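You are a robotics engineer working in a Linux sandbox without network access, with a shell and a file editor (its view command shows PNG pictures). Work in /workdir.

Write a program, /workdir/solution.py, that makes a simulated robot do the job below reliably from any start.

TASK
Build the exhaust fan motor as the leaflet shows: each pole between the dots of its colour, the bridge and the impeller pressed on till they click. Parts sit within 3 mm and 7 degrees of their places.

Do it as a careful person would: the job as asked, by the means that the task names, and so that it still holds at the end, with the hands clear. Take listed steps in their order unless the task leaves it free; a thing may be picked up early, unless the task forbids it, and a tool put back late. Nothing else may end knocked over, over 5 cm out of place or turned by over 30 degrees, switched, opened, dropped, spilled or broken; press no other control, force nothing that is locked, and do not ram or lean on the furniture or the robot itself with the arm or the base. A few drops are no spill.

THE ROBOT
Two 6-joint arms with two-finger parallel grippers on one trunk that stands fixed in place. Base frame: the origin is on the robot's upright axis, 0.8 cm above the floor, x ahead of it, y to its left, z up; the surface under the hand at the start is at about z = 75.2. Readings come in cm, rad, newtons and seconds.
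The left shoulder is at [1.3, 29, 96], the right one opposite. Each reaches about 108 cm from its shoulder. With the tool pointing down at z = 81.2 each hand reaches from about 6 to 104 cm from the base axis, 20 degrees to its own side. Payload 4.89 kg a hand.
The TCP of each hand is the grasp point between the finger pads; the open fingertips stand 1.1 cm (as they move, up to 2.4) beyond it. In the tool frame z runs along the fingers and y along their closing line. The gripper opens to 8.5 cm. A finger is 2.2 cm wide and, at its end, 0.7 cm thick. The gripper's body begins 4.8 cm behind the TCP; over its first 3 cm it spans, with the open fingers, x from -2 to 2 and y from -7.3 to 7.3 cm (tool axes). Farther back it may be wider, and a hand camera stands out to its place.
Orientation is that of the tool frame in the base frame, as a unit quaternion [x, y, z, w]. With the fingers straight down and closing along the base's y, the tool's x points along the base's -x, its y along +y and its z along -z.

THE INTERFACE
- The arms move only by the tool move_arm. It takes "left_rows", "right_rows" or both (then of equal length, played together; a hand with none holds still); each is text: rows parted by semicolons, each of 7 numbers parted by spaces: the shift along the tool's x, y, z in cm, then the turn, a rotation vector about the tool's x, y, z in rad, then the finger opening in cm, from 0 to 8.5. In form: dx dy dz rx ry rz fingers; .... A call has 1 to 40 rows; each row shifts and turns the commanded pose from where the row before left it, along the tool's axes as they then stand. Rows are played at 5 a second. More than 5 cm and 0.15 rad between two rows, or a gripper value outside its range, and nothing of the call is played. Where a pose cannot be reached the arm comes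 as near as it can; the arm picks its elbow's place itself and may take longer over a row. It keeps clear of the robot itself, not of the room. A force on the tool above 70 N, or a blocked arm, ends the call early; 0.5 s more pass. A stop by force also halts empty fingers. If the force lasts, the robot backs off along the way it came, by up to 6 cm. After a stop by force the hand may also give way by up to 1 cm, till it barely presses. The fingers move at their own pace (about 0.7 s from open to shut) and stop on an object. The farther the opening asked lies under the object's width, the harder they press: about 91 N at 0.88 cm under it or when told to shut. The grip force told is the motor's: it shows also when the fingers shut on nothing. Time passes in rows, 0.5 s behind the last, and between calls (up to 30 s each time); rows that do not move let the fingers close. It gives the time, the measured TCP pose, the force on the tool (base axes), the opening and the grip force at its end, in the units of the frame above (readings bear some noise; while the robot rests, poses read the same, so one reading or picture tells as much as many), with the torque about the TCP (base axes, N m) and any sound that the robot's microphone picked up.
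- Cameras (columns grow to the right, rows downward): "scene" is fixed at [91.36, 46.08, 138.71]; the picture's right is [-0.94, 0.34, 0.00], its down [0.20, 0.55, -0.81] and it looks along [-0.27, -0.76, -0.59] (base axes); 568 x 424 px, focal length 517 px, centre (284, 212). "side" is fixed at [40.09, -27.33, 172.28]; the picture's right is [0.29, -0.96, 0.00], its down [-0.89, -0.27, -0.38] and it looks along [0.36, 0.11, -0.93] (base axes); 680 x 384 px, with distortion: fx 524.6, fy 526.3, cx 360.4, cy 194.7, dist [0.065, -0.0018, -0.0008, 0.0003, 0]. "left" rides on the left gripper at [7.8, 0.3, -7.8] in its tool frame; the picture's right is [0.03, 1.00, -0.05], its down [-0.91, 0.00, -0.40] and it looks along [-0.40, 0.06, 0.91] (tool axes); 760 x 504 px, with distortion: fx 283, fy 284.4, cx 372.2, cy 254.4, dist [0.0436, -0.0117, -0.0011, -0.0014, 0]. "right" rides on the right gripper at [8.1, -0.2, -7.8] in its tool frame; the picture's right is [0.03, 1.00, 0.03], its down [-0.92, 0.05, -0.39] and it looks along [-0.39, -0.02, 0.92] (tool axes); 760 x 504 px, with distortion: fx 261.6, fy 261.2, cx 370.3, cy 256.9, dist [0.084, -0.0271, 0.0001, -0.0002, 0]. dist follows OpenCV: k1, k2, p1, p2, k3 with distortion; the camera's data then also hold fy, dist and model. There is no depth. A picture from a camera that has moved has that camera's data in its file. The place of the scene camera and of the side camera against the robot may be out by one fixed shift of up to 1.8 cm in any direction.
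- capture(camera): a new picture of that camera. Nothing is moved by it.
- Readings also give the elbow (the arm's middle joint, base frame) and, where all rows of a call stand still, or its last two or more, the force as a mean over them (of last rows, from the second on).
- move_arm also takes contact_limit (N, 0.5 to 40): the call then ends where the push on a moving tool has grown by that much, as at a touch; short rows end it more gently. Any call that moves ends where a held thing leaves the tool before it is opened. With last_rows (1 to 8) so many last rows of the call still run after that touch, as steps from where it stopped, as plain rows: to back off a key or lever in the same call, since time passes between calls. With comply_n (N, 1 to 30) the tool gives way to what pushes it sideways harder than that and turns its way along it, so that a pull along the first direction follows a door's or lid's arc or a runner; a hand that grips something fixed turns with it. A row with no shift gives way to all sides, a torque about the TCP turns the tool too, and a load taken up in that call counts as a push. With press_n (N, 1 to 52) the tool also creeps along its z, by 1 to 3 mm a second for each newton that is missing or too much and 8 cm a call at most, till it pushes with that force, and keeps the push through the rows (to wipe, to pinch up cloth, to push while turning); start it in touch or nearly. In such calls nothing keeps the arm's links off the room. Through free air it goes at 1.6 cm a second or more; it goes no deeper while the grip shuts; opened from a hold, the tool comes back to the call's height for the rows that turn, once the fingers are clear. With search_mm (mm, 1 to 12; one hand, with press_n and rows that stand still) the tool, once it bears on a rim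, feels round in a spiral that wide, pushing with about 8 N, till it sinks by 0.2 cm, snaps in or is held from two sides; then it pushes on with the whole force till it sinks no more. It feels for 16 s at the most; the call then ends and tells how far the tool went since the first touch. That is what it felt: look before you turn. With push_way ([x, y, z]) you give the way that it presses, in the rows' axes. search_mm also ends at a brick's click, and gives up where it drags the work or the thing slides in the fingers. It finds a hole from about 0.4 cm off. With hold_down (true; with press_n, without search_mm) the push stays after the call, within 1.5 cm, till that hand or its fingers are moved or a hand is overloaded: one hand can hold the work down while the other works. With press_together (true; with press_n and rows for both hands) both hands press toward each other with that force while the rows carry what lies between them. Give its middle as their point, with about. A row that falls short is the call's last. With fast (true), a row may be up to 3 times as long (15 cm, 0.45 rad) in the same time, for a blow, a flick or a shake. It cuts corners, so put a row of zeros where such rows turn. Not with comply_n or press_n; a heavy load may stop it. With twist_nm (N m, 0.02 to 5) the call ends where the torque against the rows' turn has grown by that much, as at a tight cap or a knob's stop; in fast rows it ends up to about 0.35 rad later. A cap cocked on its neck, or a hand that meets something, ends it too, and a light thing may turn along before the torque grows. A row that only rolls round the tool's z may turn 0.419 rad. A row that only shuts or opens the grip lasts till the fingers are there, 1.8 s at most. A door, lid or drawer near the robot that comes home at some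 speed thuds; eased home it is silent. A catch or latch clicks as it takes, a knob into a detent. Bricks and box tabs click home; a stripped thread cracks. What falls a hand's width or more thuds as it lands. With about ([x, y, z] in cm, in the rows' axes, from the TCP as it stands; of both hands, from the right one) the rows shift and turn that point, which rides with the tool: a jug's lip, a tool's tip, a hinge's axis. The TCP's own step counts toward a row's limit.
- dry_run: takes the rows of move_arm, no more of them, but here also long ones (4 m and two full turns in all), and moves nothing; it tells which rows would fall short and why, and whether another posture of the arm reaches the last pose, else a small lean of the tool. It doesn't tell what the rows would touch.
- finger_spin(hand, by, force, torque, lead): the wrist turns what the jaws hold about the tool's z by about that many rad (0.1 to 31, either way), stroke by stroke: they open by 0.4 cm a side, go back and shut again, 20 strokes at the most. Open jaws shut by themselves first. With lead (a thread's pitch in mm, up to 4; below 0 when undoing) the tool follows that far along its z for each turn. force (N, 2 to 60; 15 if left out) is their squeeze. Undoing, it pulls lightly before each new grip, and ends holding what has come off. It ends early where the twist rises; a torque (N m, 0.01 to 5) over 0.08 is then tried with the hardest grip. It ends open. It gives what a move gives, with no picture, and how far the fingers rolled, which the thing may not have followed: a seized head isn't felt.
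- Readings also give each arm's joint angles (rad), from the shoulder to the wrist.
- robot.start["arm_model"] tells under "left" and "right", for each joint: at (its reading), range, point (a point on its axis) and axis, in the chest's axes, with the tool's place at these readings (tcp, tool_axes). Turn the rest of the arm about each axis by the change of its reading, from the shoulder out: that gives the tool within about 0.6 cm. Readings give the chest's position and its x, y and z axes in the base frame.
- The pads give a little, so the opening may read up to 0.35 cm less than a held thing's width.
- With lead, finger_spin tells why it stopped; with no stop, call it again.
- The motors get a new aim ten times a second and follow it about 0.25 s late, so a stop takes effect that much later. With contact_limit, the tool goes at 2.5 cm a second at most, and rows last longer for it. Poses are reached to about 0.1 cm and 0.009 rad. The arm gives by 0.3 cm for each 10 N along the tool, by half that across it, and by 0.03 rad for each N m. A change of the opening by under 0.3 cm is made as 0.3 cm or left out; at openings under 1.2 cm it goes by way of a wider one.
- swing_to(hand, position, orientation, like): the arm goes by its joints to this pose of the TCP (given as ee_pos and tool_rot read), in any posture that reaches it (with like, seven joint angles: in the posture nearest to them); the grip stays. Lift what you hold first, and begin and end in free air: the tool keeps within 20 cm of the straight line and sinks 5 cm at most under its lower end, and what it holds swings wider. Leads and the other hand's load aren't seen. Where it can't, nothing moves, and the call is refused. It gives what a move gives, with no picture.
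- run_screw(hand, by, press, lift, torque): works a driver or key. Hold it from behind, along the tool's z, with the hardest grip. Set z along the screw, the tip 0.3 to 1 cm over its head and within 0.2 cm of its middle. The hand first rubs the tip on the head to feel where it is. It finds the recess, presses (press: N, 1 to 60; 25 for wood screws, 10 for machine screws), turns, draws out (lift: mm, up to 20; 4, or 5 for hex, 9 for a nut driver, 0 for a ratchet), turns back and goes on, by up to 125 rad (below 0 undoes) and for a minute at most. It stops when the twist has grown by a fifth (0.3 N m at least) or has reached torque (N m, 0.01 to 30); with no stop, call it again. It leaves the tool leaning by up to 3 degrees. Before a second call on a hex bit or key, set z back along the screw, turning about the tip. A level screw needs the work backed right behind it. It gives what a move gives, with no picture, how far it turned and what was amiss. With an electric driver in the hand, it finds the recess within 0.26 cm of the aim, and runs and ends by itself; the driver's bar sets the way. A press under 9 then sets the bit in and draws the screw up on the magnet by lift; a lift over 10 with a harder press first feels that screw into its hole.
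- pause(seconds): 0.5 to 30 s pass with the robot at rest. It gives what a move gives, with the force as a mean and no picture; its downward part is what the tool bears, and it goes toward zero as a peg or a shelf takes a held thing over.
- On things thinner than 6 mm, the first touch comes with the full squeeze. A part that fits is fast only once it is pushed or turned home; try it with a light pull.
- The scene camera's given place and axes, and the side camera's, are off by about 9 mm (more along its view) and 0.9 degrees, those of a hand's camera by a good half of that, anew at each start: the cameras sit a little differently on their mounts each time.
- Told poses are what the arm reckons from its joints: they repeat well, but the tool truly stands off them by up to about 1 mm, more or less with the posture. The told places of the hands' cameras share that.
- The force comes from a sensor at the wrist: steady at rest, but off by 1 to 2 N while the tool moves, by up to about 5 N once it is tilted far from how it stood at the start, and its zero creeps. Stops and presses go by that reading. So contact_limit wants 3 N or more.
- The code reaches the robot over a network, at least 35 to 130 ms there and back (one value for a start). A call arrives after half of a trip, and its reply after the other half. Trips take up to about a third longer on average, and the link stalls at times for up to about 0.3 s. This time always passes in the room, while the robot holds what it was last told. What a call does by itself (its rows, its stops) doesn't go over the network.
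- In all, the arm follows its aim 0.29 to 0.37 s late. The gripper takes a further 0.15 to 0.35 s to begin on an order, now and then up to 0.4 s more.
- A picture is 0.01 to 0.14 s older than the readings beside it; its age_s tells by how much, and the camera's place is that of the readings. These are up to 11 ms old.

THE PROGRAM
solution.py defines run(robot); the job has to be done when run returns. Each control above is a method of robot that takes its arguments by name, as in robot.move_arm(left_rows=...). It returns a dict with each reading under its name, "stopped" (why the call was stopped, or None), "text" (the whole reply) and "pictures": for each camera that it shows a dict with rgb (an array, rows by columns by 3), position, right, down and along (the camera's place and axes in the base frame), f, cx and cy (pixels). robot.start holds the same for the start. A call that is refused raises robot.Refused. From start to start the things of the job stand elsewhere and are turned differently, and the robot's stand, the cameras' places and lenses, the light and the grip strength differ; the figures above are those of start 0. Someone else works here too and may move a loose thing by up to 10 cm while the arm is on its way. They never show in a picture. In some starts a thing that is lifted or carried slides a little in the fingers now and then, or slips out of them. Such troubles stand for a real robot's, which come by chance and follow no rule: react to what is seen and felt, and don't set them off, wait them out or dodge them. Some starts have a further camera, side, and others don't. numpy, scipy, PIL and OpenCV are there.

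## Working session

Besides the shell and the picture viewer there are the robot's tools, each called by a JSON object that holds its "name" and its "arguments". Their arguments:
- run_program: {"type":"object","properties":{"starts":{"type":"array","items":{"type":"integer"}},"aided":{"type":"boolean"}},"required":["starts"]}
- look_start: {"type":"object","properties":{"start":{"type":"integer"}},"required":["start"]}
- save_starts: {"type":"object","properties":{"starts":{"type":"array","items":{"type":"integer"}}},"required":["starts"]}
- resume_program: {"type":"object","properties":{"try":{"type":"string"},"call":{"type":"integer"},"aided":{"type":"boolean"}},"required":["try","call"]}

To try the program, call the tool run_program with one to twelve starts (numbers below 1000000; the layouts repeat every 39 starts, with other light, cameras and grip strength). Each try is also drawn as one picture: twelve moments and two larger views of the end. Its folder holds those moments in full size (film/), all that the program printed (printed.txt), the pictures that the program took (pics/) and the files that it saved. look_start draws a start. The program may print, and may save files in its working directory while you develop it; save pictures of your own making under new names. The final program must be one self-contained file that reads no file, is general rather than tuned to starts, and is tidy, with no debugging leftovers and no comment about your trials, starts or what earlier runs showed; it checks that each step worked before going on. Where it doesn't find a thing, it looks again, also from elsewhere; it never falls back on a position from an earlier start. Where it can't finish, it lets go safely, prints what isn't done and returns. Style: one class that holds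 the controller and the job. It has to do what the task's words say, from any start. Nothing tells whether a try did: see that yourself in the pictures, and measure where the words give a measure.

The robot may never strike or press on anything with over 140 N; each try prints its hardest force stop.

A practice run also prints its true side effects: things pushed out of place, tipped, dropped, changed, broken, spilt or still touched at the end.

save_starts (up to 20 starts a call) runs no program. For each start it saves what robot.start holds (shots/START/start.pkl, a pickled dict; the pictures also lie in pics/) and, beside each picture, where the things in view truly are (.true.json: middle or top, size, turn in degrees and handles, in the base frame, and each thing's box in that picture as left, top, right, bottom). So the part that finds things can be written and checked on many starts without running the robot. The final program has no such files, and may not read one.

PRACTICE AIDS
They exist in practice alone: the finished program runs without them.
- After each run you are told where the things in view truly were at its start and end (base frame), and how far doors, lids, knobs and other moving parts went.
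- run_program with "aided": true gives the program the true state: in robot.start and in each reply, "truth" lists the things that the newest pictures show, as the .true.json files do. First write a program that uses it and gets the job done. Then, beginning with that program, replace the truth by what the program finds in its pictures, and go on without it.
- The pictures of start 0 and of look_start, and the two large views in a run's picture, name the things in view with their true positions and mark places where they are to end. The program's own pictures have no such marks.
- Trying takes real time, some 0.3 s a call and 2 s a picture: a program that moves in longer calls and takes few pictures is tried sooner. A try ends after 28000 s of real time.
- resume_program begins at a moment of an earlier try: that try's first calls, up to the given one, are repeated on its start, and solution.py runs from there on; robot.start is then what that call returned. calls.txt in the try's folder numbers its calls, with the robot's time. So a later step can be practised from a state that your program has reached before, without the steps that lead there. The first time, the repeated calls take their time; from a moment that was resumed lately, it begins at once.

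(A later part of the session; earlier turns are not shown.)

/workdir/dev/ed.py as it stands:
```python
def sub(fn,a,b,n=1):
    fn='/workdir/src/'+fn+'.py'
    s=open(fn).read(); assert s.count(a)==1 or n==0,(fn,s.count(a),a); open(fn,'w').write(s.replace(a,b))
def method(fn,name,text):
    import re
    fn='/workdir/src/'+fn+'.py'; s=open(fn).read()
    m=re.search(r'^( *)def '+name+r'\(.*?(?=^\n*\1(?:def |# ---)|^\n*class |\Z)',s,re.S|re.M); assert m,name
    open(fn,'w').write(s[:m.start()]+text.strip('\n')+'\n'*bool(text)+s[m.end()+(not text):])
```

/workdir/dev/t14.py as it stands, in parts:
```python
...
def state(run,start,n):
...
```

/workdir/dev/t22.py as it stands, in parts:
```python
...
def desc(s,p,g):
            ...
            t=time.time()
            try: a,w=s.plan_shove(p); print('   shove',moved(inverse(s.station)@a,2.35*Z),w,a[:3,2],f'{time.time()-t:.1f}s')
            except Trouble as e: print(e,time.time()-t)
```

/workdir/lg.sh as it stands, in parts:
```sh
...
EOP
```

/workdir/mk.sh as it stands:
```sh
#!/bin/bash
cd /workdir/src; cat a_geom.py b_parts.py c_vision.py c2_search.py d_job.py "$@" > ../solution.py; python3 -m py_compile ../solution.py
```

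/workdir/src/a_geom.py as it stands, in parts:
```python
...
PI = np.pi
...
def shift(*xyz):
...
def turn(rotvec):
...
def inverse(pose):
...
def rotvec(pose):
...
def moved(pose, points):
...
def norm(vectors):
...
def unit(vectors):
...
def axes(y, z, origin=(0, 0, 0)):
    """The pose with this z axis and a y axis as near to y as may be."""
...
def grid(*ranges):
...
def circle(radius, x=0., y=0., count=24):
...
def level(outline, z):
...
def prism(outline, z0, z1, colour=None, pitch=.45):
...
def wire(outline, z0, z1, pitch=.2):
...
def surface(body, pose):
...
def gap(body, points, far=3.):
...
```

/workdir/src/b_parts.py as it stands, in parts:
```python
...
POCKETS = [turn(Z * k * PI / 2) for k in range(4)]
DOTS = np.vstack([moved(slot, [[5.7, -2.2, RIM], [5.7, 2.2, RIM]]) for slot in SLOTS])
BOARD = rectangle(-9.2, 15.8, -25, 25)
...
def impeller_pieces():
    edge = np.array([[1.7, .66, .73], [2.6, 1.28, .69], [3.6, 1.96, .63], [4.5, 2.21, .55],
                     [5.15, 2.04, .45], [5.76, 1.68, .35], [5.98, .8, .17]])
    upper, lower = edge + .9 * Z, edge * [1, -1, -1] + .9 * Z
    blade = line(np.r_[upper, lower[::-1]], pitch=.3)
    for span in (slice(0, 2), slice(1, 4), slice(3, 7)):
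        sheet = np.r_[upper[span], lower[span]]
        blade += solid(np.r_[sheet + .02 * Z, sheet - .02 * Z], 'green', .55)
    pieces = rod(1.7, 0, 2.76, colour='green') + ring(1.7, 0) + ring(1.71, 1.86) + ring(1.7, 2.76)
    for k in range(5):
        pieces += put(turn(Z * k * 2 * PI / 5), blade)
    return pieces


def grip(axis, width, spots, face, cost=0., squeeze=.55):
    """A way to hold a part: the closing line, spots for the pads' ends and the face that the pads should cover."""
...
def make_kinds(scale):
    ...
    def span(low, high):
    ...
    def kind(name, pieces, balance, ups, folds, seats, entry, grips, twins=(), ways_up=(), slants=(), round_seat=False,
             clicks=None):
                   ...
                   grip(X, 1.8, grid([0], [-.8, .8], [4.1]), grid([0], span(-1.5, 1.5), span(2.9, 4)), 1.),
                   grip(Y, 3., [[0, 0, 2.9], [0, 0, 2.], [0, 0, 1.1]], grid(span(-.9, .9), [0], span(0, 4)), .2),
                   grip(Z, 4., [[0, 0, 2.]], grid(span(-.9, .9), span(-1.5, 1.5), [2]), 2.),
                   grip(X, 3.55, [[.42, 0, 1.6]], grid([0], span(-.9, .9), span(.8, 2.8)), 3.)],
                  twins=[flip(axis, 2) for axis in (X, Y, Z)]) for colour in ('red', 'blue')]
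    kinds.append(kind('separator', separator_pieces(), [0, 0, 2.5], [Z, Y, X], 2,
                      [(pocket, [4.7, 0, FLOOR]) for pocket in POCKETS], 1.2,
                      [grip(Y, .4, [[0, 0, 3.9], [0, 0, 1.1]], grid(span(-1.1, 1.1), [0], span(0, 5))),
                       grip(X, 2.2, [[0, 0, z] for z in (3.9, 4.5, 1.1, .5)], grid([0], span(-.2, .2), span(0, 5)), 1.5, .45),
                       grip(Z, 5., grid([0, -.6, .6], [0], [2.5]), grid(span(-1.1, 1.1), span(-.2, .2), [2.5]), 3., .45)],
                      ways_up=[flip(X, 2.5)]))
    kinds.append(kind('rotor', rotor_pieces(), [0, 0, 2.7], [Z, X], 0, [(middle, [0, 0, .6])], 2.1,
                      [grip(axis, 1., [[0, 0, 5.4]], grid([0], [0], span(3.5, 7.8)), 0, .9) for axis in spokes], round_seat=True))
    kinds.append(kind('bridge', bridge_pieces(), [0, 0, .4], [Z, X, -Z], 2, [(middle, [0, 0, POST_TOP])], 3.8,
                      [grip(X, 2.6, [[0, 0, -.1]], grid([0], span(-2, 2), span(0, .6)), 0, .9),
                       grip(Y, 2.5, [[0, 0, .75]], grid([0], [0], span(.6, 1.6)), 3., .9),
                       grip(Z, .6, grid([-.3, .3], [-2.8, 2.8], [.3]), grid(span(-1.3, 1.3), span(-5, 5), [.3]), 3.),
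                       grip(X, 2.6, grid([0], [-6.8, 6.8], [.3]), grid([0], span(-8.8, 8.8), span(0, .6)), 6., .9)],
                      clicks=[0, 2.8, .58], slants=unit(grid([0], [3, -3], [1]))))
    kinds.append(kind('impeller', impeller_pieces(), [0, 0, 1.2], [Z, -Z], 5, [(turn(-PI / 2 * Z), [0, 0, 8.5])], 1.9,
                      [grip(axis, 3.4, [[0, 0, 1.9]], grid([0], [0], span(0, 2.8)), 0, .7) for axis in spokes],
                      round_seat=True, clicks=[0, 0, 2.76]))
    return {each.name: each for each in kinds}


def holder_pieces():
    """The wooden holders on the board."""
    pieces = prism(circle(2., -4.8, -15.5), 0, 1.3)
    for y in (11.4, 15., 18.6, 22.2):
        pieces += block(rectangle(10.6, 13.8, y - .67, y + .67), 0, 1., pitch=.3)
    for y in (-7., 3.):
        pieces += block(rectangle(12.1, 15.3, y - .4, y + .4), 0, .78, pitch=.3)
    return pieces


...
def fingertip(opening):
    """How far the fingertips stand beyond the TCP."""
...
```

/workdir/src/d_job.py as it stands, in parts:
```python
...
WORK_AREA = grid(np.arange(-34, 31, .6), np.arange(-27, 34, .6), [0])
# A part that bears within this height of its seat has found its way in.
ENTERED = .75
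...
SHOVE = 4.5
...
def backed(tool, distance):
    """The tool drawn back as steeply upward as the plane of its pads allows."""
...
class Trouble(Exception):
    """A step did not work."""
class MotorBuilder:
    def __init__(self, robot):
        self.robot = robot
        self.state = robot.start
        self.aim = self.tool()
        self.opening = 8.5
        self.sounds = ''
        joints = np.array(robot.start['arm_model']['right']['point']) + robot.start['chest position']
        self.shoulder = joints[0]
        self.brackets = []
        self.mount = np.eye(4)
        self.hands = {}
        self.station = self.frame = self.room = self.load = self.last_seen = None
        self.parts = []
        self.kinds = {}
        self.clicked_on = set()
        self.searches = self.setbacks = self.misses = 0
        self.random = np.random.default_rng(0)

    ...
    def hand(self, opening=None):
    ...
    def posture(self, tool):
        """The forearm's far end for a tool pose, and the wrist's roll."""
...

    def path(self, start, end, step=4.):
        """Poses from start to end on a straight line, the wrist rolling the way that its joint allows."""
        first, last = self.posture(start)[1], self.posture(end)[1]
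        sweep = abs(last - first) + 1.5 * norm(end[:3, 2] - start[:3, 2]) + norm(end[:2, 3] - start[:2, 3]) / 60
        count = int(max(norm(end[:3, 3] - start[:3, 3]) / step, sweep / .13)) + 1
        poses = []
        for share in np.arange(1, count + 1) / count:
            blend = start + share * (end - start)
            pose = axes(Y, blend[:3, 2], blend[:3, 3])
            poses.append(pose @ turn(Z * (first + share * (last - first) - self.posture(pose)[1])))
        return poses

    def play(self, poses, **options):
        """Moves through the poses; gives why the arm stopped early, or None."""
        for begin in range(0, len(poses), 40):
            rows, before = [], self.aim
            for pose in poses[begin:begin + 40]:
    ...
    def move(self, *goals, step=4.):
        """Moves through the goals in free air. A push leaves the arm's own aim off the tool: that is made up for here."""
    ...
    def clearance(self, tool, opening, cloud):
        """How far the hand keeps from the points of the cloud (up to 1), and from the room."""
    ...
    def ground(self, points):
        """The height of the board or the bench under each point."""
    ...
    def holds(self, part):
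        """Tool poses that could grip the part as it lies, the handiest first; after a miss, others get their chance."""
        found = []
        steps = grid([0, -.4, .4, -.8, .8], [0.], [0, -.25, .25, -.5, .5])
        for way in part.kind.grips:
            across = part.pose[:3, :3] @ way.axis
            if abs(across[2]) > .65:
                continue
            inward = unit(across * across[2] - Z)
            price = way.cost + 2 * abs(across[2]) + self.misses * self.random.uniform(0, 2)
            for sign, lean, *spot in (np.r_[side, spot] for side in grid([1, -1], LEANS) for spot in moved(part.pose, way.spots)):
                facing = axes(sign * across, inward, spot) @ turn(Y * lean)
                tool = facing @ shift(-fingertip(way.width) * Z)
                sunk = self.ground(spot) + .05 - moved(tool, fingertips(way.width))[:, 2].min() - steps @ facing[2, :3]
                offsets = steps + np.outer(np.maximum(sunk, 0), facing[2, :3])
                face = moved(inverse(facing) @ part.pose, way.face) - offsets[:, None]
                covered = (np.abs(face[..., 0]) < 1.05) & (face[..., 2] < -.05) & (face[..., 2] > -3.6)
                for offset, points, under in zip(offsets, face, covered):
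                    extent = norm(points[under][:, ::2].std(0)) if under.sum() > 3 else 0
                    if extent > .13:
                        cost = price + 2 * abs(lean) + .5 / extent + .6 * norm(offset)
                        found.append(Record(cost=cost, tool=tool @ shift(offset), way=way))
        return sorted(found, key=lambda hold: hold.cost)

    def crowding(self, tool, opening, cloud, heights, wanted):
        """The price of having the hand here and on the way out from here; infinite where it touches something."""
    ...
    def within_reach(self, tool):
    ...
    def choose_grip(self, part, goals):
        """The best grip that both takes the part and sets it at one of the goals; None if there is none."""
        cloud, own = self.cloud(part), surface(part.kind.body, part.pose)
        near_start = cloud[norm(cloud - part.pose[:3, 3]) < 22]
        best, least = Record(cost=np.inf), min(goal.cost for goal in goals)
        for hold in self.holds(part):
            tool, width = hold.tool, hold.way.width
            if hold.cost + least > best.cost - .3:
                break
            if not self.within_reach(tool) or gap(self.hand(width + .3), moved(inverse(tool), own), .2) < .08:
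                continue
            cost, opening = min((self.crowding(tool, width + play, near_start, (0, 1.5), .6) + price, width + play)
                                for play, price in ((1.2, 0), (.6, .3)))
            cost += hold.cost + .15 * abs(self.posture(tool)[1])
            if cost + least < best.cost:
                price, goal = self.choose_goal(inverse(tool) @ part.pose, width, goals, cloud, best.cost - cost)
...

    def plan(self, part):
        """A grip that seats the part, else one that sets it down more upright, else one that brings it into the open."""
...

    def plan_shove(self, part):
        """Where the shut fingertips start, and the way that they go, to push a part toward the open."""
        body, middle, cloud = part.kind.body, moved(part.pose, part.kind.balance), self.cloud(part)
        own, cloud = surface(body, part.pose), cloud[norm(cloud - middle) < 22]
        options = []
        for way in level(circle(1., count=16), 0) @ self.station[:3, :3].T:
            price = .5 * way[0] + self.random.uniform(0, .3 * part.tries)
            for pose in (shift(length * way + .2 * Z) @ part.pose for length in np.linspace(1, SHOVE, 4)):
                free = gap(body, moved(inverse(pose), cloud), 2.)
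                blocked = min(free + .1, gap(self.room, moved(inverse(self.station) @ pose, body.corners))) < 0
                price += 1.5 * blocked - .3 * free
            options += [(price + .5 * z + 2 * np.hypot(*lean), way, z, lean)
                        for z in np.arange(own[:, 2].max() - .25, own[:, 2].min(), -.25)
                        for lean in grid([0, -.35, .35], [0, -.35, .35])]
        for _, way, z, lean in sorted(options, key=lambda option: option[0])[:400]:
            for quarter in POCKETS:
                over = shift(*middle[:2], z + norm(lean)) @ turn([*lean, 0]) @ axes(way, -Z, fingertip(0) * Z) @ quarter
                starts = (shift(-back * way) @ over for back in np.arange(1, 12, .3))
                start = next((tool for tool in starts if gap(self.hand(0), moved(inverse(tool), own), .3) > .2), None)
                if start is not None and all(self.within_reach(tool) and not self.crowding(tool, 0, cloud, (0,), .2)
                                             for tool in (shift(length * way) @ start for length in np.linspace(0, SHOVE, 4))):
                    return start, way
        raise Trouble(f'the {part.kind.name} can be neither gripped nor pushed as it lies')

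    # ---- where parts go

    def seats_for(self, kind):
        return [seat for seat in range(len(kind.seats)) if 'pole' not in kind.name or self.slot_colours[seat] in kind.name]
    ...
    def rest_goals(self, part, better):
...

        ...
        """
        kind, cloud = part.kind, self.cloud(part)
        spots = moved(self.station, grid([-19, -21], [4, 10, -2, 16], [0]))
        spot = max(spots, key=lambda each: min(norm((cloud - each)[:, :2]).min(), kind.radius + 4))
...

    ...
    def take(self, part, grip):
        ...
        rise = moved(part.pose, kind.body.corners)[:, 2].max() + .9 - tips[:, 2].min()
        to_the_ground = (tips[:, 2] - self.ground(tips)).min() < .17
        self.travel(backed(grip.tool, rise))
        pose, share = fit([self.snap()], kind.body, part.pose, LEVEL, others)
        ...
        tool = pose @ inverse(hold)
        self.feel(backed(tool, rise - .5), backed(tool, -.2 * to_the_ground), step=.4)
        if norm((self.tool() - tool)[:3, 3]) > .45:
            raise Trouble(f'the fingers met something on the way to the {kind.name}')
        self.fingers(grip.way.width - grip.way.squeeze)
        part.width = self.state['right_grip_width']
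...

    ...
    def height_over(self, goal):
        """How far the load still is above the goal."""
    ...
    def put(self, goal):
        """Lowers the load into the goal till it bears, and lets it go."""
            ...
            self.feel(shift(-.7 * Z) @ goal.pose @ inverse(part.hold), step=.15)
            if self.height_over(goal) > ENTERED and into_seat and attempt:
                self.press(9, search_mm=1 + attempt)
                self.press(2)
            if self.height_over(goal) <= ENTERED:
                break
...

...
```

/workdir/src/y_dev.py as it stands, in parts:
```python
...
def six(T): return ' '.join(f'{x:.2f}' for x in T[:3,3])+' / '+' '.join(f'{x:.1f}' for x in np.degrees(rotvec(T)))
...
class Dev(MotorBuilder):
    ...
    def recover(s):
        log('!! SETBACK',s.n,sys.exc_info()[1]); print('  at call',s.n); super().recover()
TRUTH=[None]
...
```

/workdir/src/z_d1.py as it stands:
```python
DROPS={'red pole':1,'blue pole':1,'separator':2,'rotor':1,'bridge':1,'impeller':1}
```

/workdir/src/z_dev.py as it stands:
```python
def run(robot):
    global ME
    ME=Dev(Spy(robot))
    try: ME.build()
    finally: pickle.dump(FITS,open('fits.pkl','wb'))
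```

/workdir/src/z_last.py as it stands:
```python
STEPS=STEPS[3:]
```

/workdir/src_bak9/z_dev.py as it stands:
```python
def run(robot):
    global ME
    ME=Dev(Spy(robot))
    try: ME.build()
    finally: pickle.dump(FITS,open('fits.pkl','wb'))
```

View /workdir/pics/m.png

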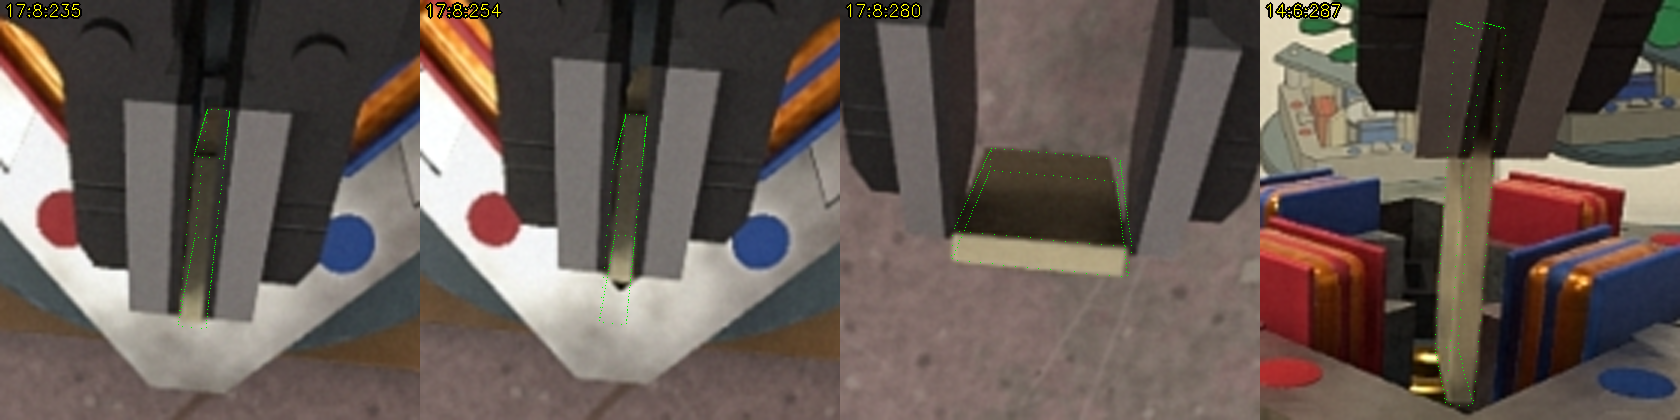

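```bash
cd /workdir/dev && python3 - <<'EOF'
from ed import *
sub('d_job',"""                tool = facing @ shift(-fingertip(way.width) * Z)
""","""                tool = facing @ shift(-fingertip(way.width) * Z)
                if way.width < .7 and moved(inverse(tool) @ part.pose, part.kind.balance)[0] < -.9:
                    continue  # The fingers would hide the part from the camera.
""")
sub('d_job',"""                        cost = price + 2 * abs(lean) + .5 / extent + .6 * norm(offset)
""","""                        depth = min(-points[under, 2].min(), .8)
                        cost = price + 2 * abs(lean) + .5 / extent + .4 / depth - .5 + .6 * norm(offset)
""")
sub('d_job',"""        to_the_ground = (tips[:, 2] - self.ground(tips)).min() < .17
""","""        stretch = fingertip(grip.way.width) - fingertip(self.opening)
        to_the_ground = (tips[:, 2] - self.ground(tips)).min() < stretch + .12
""")
sub('d_job',"""backed(tool, -.2 * to_the_ground), step=.4)
        if norm((self.tool() - tool)[:3, 3]) > .45:
            raise Trouble(f'the fingers met something on the way to the {kind.name}')
""","""backed(tool, -(stretch + .2) * to_the_ground), step=.4)
        if (self.tool() - tool)[2, 3] > .4:
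            raise Trouble(f'the fingers met something on the way to the {kind.name}')
        if to_the_ground:
            self.move(backed(self.tool(), stretch + .02))
""")
sub('b_parts',"""\"\"\"The wooden holders on the board.\"\"\"
    pieces = prism(circle(2., -4.8, -15.5), 0, 1.3)""","""\"\"\"The wooden holders on the board, and the board's sides.\"\"\"
    pieces = prism(circle(2., -4.8, -15.5), 0, 1.3) + wire(BOARD, -.6, -.15, .4)""")
sub('b_parts',"""                       grip(X, 2.2, [[0, 0, z]""","""                       grip(Y, .4, grid([-.3, .3], [0], [.6, 2.5, 4.4]), grid(span(-1.1, 1.1), [0], span(0, 5)), 3.),
                       grip(X, 2.2, [[0, 0, z]""")
sub('b_parts',"""grid([0], [0], span(0, 2.8)), 0, .7) for axis in spokes],
                      round_seat=True, clicks=[0, 0, 2.76]))""","""grid([0], [0], span(0, 2.8)), 0, .7) for axis in spokes]
                      + [grip(moved(blade, Y), 4.4, moved(blade, [[4.6, 0, 1.8], [4., 0, 1.3]]), moved(blade, chord), 5., .7)
                         for blade in BLADES],
                      slants=[moved(blade, unit(3 * X + Z)) for blade in BLADES], round_seat=True, clicks=[0, 0, 2.76]))""")
sub('b_parts',"""    kinds.append(kind('impeller'""","""    chord = grid([4.5], [0], span(.3, 1.5))
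    kinds.append(kind('impeller'""")
sub('b_parts',"""    for k in range(5):
        pieces += put(turn(Z * k * 2 * PI / 5), blade)""","""    for way in BLADES:
        pieces += put(way, blade)""")
sub('b_parts',"DOTS = np","BLADES = [turn(Z * k * 2 * PI / 5) for k in range(5)]\nDOTS = np")
method('d_job','path','''
    def path(self, start, end, step=4.):
        """Poses from start to end on a straight line, the wrist rolling the way that its joint allows."""
        first, last = self.posture(start)[1], self.posture(end)[1]
        sweep = abs(last - first) + 1.5 * norm(end[:3, 2] - start[:3, 2]) + norm(end[:2, 3] - start[:2, 3]) / 60
        least = int(max(norm(end[:3, 3] - start[:3, 3]) / step, sweep / .13)) + 1
        for count in (least, 2 * least, 4 * least):
            poses = [start]
            for share in np.arange(1, count + 1) / count:
                blend = start + share * (end - start)
                pose = axes(Y, blend[:3, 2], blend[:3, 3])
                poses.append(pose @ turn(Z * (first + share * (last - first) - self.posture(pose)[1])))
            if all(norm(rotvec(inverse(before) @ pose)) < .147 for before, pose in zip(poses, poses[1:])):
                break
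        return poses[1:]
''')
method('d_job','plan_shove','''
    def plan_shove(self, part):
        """Where the shut fingertips start, and the way that they go, to push a part toward the open."""
        body, middle, cloud = part.kind.body, moved(part.pose, part.kind.balance), self.cloud(part)
        own, cloud = surface(body, part.pose), cloud[norm(cloud - middle) < 22]
        toward_the_open = unit(moved(self.station, REST_SPOTS[0]) - middle)
        options = []
        for way in level(circle(1., count=16), 0) @ self.station[:3, :3].T:
            price = self.random.uniform(0, .4) - .5 * way @ toward_the_open
            for pose in (shift(length * way + .2 * Z) @ part.pose for length in np.linspace(1, SHOVE, 4)):
                free = gap(body, moved(inverse(pose), cloud), 2.)
                blocked = min(free + .1, gap(self.room, moved(inverse(self.station) @ pose, body.corners))) < 0
                price += 1.5 * blocked - .3 * free
            heights = np.arange(own[:, 2].max() - .25, own[:, 2].min(), -.3)
            for z, aside, *lean in grid(heights, [0, -.8, .8], [0, -.35, .35], [0, -.35, .35]):
                spot = np.r_[middle[:2], z + norm(lean)] + aside * np.cross(Z, way)
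                options.append((price + .5 * z + 2 * norm(lean) + .5 * abs(aside), way, shift(spot) @ turn([*lean, 0])))
        for _, way, tips in sorted(options, key=lambda option: option[0])[:1200]:
            for quarter in POCKETS:
                over = tips @ axes(way, -Z, fingertip(0) * Z) @ quarter
                starts = (shift(-back * way) @ over for back in np.arange(1, 12, .3))
                start = next((tool for tool in starts if gap(self.hand(0), moved(inverse(tool), own), .3) > .2), None)
                if start is not None and all(self.within_reach(tool) and not self.crowding(tool, 0, cloud, (0,), .2)
                                             for tool in (shift(length * way) @ start for length in np.linspace(0, SHOVE, 4))):
                    return start, way
        raise Trouble(f'the {part.kind.name} can be neither gripped nor pushed as it lies')
''')
sub('d_job',"moved(self.station, grid([-19, -21], [4, 10, -2, 16], [0]))","moved(self.station, REST_SPOTS)")
sub('d_job',"# A part that bears","REST_SPOTS = grid([-19, -21], [4, 10, -2, 16], [0])\n# A part that bears")
sub('d_job',"""        self.sounds = ''
        for attempt in range(4):""","""        entered = min(ENTERED, kind.entry - .75) if into_seat else ENTERED
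        self.sounds = ''
        for attempt in range(4):""")
sub('d_job',"self.height_over(goal) > ENTERED and","self.height_over(goal) > entered and")
sub('d_job',"self.height_over(goal) <= ENTERED:","self.height_over(goal) <= entered:")
sub('d_job',"((1.2, 0), (.6, .3)))","((1.2, 0), (.6, .3), (.35, 2.)))")
EOF
cat > t26.py <<'EOF'
from t22 import *
def chain(s,p):
    for i in range(3):
        t=time.time(); g=s.plan(p); print('  ',p.kind.name,six(inverse(s.station)@p.pose),desc(s,p,g),f'{time.time()-t:.1f}s')
        if i==0:
            try: a,w=s.plan_shove(p); print('   shove',moved(inverse(s.station)@a,2.35*Z),w,a[:3,2])
            except Trouble as e: print(e,time.time()-t)
        if not g or g.goal.seat is not None or g.goal.above: break
        p.pose=g.goal.pose
if __name__=='__main__':
  for a in sys.argv[1:]:
    s,v=state(*map(int,a.split(':'))); print(a)
    for p in s.parts:
        if p.seat is None and p.pose[2,2]<.98 and (p.kind.name!='separator' or p.pose[2,2]>-.98): chain(s,p)
EOF
python3 t26.py 17:5:231 17:8:304 17:8:228 17:6:383
```

```text
17:5:231
   separator [ 1.733 10.145  0.211 -0.989  1.512 -1.515] seat None c13.5 w4.94 o6.1 tip[-0.2  0.4  2.5] t0/0 up[ 0. -1. -0.] 15.3s
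   shove [7.989 8.347 0.157] [-0.927  0.374  0.   ] [ 0.  0. -1.]
   separator [-18.978   6.469  -0.701  -0.01   -2.217   2.217] seat None c13.9 w2.17 o3.4 tip[-0.  -0.8  1.1] t54/36 up[ 0.  0. -1.] 8.3s
   separator [-19.      4.      4.049   2.231   2.211   0.   ] seat 0 c1.6 w0.40 o1.6 tip[0. 0. 1.] t0/0 up[-0.  0. -1.] 0.5s
   separator [17.276 27.18  -0.693  1.312 -1.01  -1.008] seat None c20.2 w2.17 o2.5 tip[0.  0.5 0.9] t36/54 up[0. 0. 1.] 1.2s
   shove [17.759 25.344 -0.213] [-0.927  0.374  0.   ] [ 0.336  0.336 -0.88 ]
   separator [-19.     16.     -0.889  -0.     -0.     -1.58 ] seat 0 c1.6 w0.40 o1.6 tip[0.  0.  3.9] t0/0 up[0. 0. 1.] 0.5s
17:8:304
   separator [ 0.788 -0.331  2.671  0.24  -1.327 -0.342] None 29.0s
the separator can be neither gripped nor pushed as it lies 37.245652198791504
17:8:228
   separator [12.171 31.963 -0.73  -0.082 -2.169  2.195] seat None c13.1 w2.26 o3.5 tip[ 0.  -0.5  3.9] t36/53 up[0. 0. 1.] 4.6s
   shove [14.475 28.598 -0.373] [-0.999  0.039  0.   ] [ 0.     0.343 -0.939]
   separator [-19.      4.     -0.926   0.      0.      2.134] seat 0 c1.5 w0.41 o1.6 tip[0.  0.  4.1] t0/0 up[-0. -0.  1.] 0.4s
   separator [11.849 17.318  1.151 -0.168 -1.568 -0.176] seat None c9.5 w0.41 o1.6 tip[ 0.4 -0.   1.5] t36/54 up[0. 0. 1.] 9.6s
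   shove [13.638 17.878  1.434] [-0.999  0.039  0.   ] [ 0.  0. -1.]
   separator [-19.     16.     -0.926   0.      0.      0.039] seat 0 c1.4 w0.41 o1.6 tip[0.  0.  4.1] t0/0 up[0. 0. 1.] 0.5s
17:6:383
   impeller [  6.804 -16.431   2.816  -0.655   3.071  -0.012] seat None c20.6 w4.12 o5.3 tip[1.3 4.1 1.8] t0/0 up[ 0.  0. -1.] 14.2s
   shove [ 12.721 -13.99    0.828] [-0.912 -0.411  0.   ] [ 0.    -0.343 -0.939]
   impeller [-19.      4.      1.74    0.048   3.141   0.   ] seat None c17.0 w4.12 o5.3 tip[-3.2  2.3  1.7] t54/54 up[-0.8  0.6  0.3] 13.7s
```

```bash
cd /workdir/dev && cat > t27.py <<'EOF'
from t22 import *
s,v=state(17,8,304); p=[p for p in s.parts if p.kind.name=='separator' and p.seat is None][0]; print(s.scale,p.pose[:3,:3])
cloud=s.cloud(p); own=surface(p.kind.body,p.pose); R=[]
for h in s.holds(p):
    if h.way.width<1:
        R.append((round(s.clearance(h.tool,h.way.width+.35,cloud)[0],2),round(s.clearance(backed(h.tool,1.5),h.way.width+.35,cloud)[0],2),s.within_reach(h.tool),round(gap(s.hand(h.way.width+.3),moved(inverse(h.tool),own),.2),2),round(h.cost,1),tuple(moved(inverse(s.station)@h.tool,2.35*Z).round(1))))
for r in sorted(R,reverse=True)[:10]: print(*r[:-1],np.array(r[-1]))
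EOF
python3 t27.py
```

```text
1.0292627084194839 [[ 0.188  0.143 -0.972]
 [-0.385  0.921  0.061]
 [ 0.904  0.362  0.229]]
-0.28 0.13 True 0.15 7.5 [-4.5 -0.3  4.2]
-0.32 0.04 False 0.15 8.4 [-3.8 -0.5  4.6]
-0.32 0.04 False 0.15 8.4 [-3.8 -0.5  4.6]
-0.34 0.09 False 0.15 7.3 [-4.2 -0.4  4.2]
-0.34 0.04 True 0.15 8.1 [-3.9 -0.4  4.3]
-0.34 0.04 False 0.15 8.1 [-3.9 -0.4  4.3]
-0.34 -0.08 True 0.15 6.6 [-4.4 -0.3  4. ]
-0.35 0.13 True 0.15 7.1 [-4.4 -0.4  4.3]
-0.35 -0.16 False 0.15 6.4 [-4.  -0.3  4. ]
-0.35 -0.19 False 0.15 7.5 [-3.7 -0.5  4.3]
```

```bash
cd /workdir && cat src/z_last.py; cat > src/z_last1.py <<'EOF'
STEPS[:]=STEPS[-1:]
_miss=MotorBuilder.missing
MotorBuilder.missing=lambda s:[k for k in _miss(s) if k.name=='impeller' or getattr(s,'n',0)<26]
EOF
./mk.sh y_dev.py z_last1.py z_dev.py
```

```text
STEPS=STEPS[3:]
```

{"name": "resume_program", "arguments": {"try": "017_start6", "call": 372, "aided": true}}

```text
start 6: the program ran to its end; ended at 1176 s after 100 calls; force stops 0; side effects: none; picture: runs/018_start6/film.png
truly, at the start (base frame, cm): red wound pole middle [59.6, -25.4, 78.3], turned 169.0 degrees; fibre separator middle [75.5, -21.4, 78.7], turned -180.0 degrees; blue wound pole middle [65.9, -26.2, 78.3], turned 83.0 degrees; fibre separator middle [76.6, -25.1, 78.7], turned 173.0 degrees; red wound pole middle [58.9, -31.4, 78.3], turned -45.0 degrees; fibre separator middle [75.0, -28.1, 78.7], turned 174.0 degrees; blue wound pole middle [66.6, -31.6, 78.3], turned -171.0 degrees; fibre separator middle [76.8, -33.4, 78.7], turned -178.0 degrees; cage rotor middle [51.3, -61.3, 80.1], turned 90.0 degrees; bearing bridge middle [78.4, -45.9, 77.9], turned -88.0 degrees; green impeller middle [72.2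, -60.8, 77.8], turned -178.0 degrees; small green screwdriver middle [52.8, 3.3, 81.7], turned -113.0 degrees; right start button middle [59.4, -8.0, 76.6], slid to -0.0 (shut 0.0, open 0.4); right emergency stop head middle [62.0, -10.7, 78.0], turned to -0.0 degrees (shut 0.0, open 45.0); right emergency stop middle [62.0, -10.7, 77.5], slid to -0.0 (shut 0.0, open 0.5); right pause button middle [59.2, -13.8, 76.6], slid to -0.0 (shut 0.0, open 0.4)
truly, at the end (base frame, cm): red wound pole middle [62.9, -41.7, 79.4], turned 136.0 degrees; fibre separator middle [65.5, -39.9, 79.8], turned -88.0 degrees; blue wound pole middle [68.4, -41.5, 79.4], turned 47.0 degrees; fibre separator middle [61.3, -44.5, 79.8], turned -178.0 degrees; red wound pole middle [68.5, -47.1, 79.4], turned -43.0 degrees; fibre separator middle [65.9, -48.8, 79.8], turned 91.0 degrees; blue wound pole middle [63.0, -47.2, 79.4], turned -133.0 degrees; fibre separator middle [70.0, -44.3, 79.8], turned -178.0 degrees; cage rotor middle [65.7, -44.4, 81.5], turned 89.0 degrees; bearing bridge middle [65.7, -44.4, 83.3], turned -88.0 degrees; green impeller middle [65.6, -44.2, 85.7], turned 128.0 degrees; motor frame middle [65.7, -44.4, 79.9], turned -88.0 degrees; exhaust fan board middle [68.7, -44.3, 76.6], turned -88.0 degrees; right pause button middle [59.2, -13.8, 76.6], slid to -0.0 (shut 0.0, open 0.4); right emergency stop head middle [62.0, -10.7, 78.0], turned to -0.0 degrees (shut 0.0, open 45.0); right emergency stop middle [62.0, -10.7, 77.5], slid to -0.0 (shut 0.0, open 0.5)
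truly, parts that move: right start button slides from 0 (shut) to 4 (open) mm: -0 at the start, -0 to -0 on the way, -0 at the end; right emergency stop head turns from 0 (shut) to 45 (open) degrees: -0 at the start, -0 to -0 on the way, -0 at the end; right emergency stop slides from 0 (shut) to 5 (open) mm: -0 at the start, -0 to -0 on the way, -0 at the end; right pause button slides from 0 (shut) to 4 (open) mm: -0 at the start, -0 to -0 on the way, -0 at the end
Not done: 1 x red pole not in place; 1 x blue pole not in place; 2 x separator not in place; bridge not clicked on.
```

```bash
cd /workdir && ./lg.sh 18 6 26 100 | grep -v "examine\|find [rsb]" | cut -c1-190 | head -50
```

```text
== take impeller #41 from 6.79 -16.39 2.88 / 37.6 -176.0 0.2 seat None c20.6 w4.12 o5.3 tip[1.3 4.1 1.8] t0/0 r0.4/1.0
   fit take impeller [43] d -0.01 -0.01 0 / 0 0 0.0 share 0.71
  #44 t1020.5 feel at [70.01, -57.47, 79.74] off 0.05 F [0.9, 0.3, 1.2] g 5.31 0.1 []
  held 4.03 37.3
   fit measure_hold impeller [48] d -0.04 0.02 0.09 / 0.0 0.2 -0.3 share 0.49
  #50 t1032.5 feel at [45.3, -36.76, 78.94] off 0 F [0.6, -0.8, 0.8] g 4.03 36.9 ["stopped in row 10 : CONTACT"]
   err -0.06 0.06 -0.20 / 0.1 -0.1 -0.1
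== take impeller #56 from -18.96 4.06 2.02 / 1.7 179.8 -0.3 seat None c17.2 w4.12 o5.3 tip[-3.1  2.3  1.6] t54/54 r-0.4/-2.5
   fit take impeller [58] d 0.02 0.03 0 / 0 0.0 0 share 0.85
  #59 t1078.4 feel at [51.27, -37.47, 78.05] off 0.12 F [2.0, -5.2, 1.3] g 5.37 0.1 []
  held 4.03 37.5
   fit measure_hold impeller [64] d 0.04 0.02 0.02 / 0 0.1 0.2 share 0.72
  #66 t1096.9 feel at [46.34, -43.49, 85.94] off 0 F [1.2, -0.8, -0.6] g 4.03 37.1 ["stopped in row 11 : CONTACT"]
   err -0.01 -0.02 -0.04 / 0.2 -0.1 -0.1
   find impeller in 3: -19.70 -1.86 -0.82 / 0 0 -13.2 merit 0.91 1s
== take impeller #79 from -19.72 -1.85 -0.83 / 0 0 -13.1 seat 0 c2.2 w3.18 o4.4 tip[ 0.  -0.   1.5] t8/8 r0.6/-0.5
   fit take impeller [81] d 0.03 -0.02 0 / 0 0.0 0.0 share 0.83
  #82 t1132.9 feel at [45.98, -46.64, 79.36] off 0.09 F [-0.5, -0.1, -0.1] g 4.44 0.1 []
  held 3.16 44.3
   fit measure_hold impeller [86] d 0 0.01 0.05 / 0.2 0 0.3 share 0.77
   fit follow_frame frame [86] d 0.02 0 0 / 0 0 0.0 share 0.89
  #88 t1146.7 feel at [65.56, -44.4, 88.33] off 0 F [0.1, 0.0, 1.2] g 3.16 45.1 ["stopped in row 18 : CONTACT"]
   err 0.01 -0.04 0.19 / 0.0 0.0 -0.1
  #89 t1148.7 {'press_n': 9} at [65.56, -44.39, 88.31] off 0 F [-0.9, 0.6, 7.4] g 3.16 44.9 []
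  #90 t1150.7 {'press_n': 2} at [65.56, -44.39, 88.33] off 0 F [0.1, -0.1, 0.9] g 3.16 45.0 []
   fit check_seated impeller [93] d 0.01 0.01 0.07 / -0.1 0.1 -0.2 share 0.87
   fit check_seated impeller [93] d -0.02 0.09 -0.04 / 0.2 0.1 -0.1 share 0.91
  seated 0 -0.02 0 0.07 / -0.1 -0.1 143.8
  #96 t1165.9 feel at [65.81, -44.34, 89.63] off 0 F [0.5, -0.6, 1.0] g 0.0 66.3 ["stopped in row 18 : CONTACT"]
  #97 t1167.9 {'press_n': 25} at [65.81, -44.32, 89.53] off 0 F [-2.1, -0.8, 23.3] g 0.0 66.5 ['heard: snap']
  #98 t1169.8 {'press_n': 2} at [65.81, -44.34, 89.54] off 0 F [-0.5, -0.4, 2.2] g 0.0 59.6 []
```

```bash
cd /workdir && ./mk.sh y_dev.py z_drop.py z_d1.py z_dev.py; sed -i "s/; print('  at call',s.n)//" src/y_dev.py; cat >> src/z_drop.py <<'EOF'
_print=print
def print(*a,**k):
    if k or not str(a[0]).startswith('Setback'): _print(*a,**k)
EOF
./mk.sh y_dev.py z_drop.py z_d1.py z_dev.py
```

```text
(no output)
```

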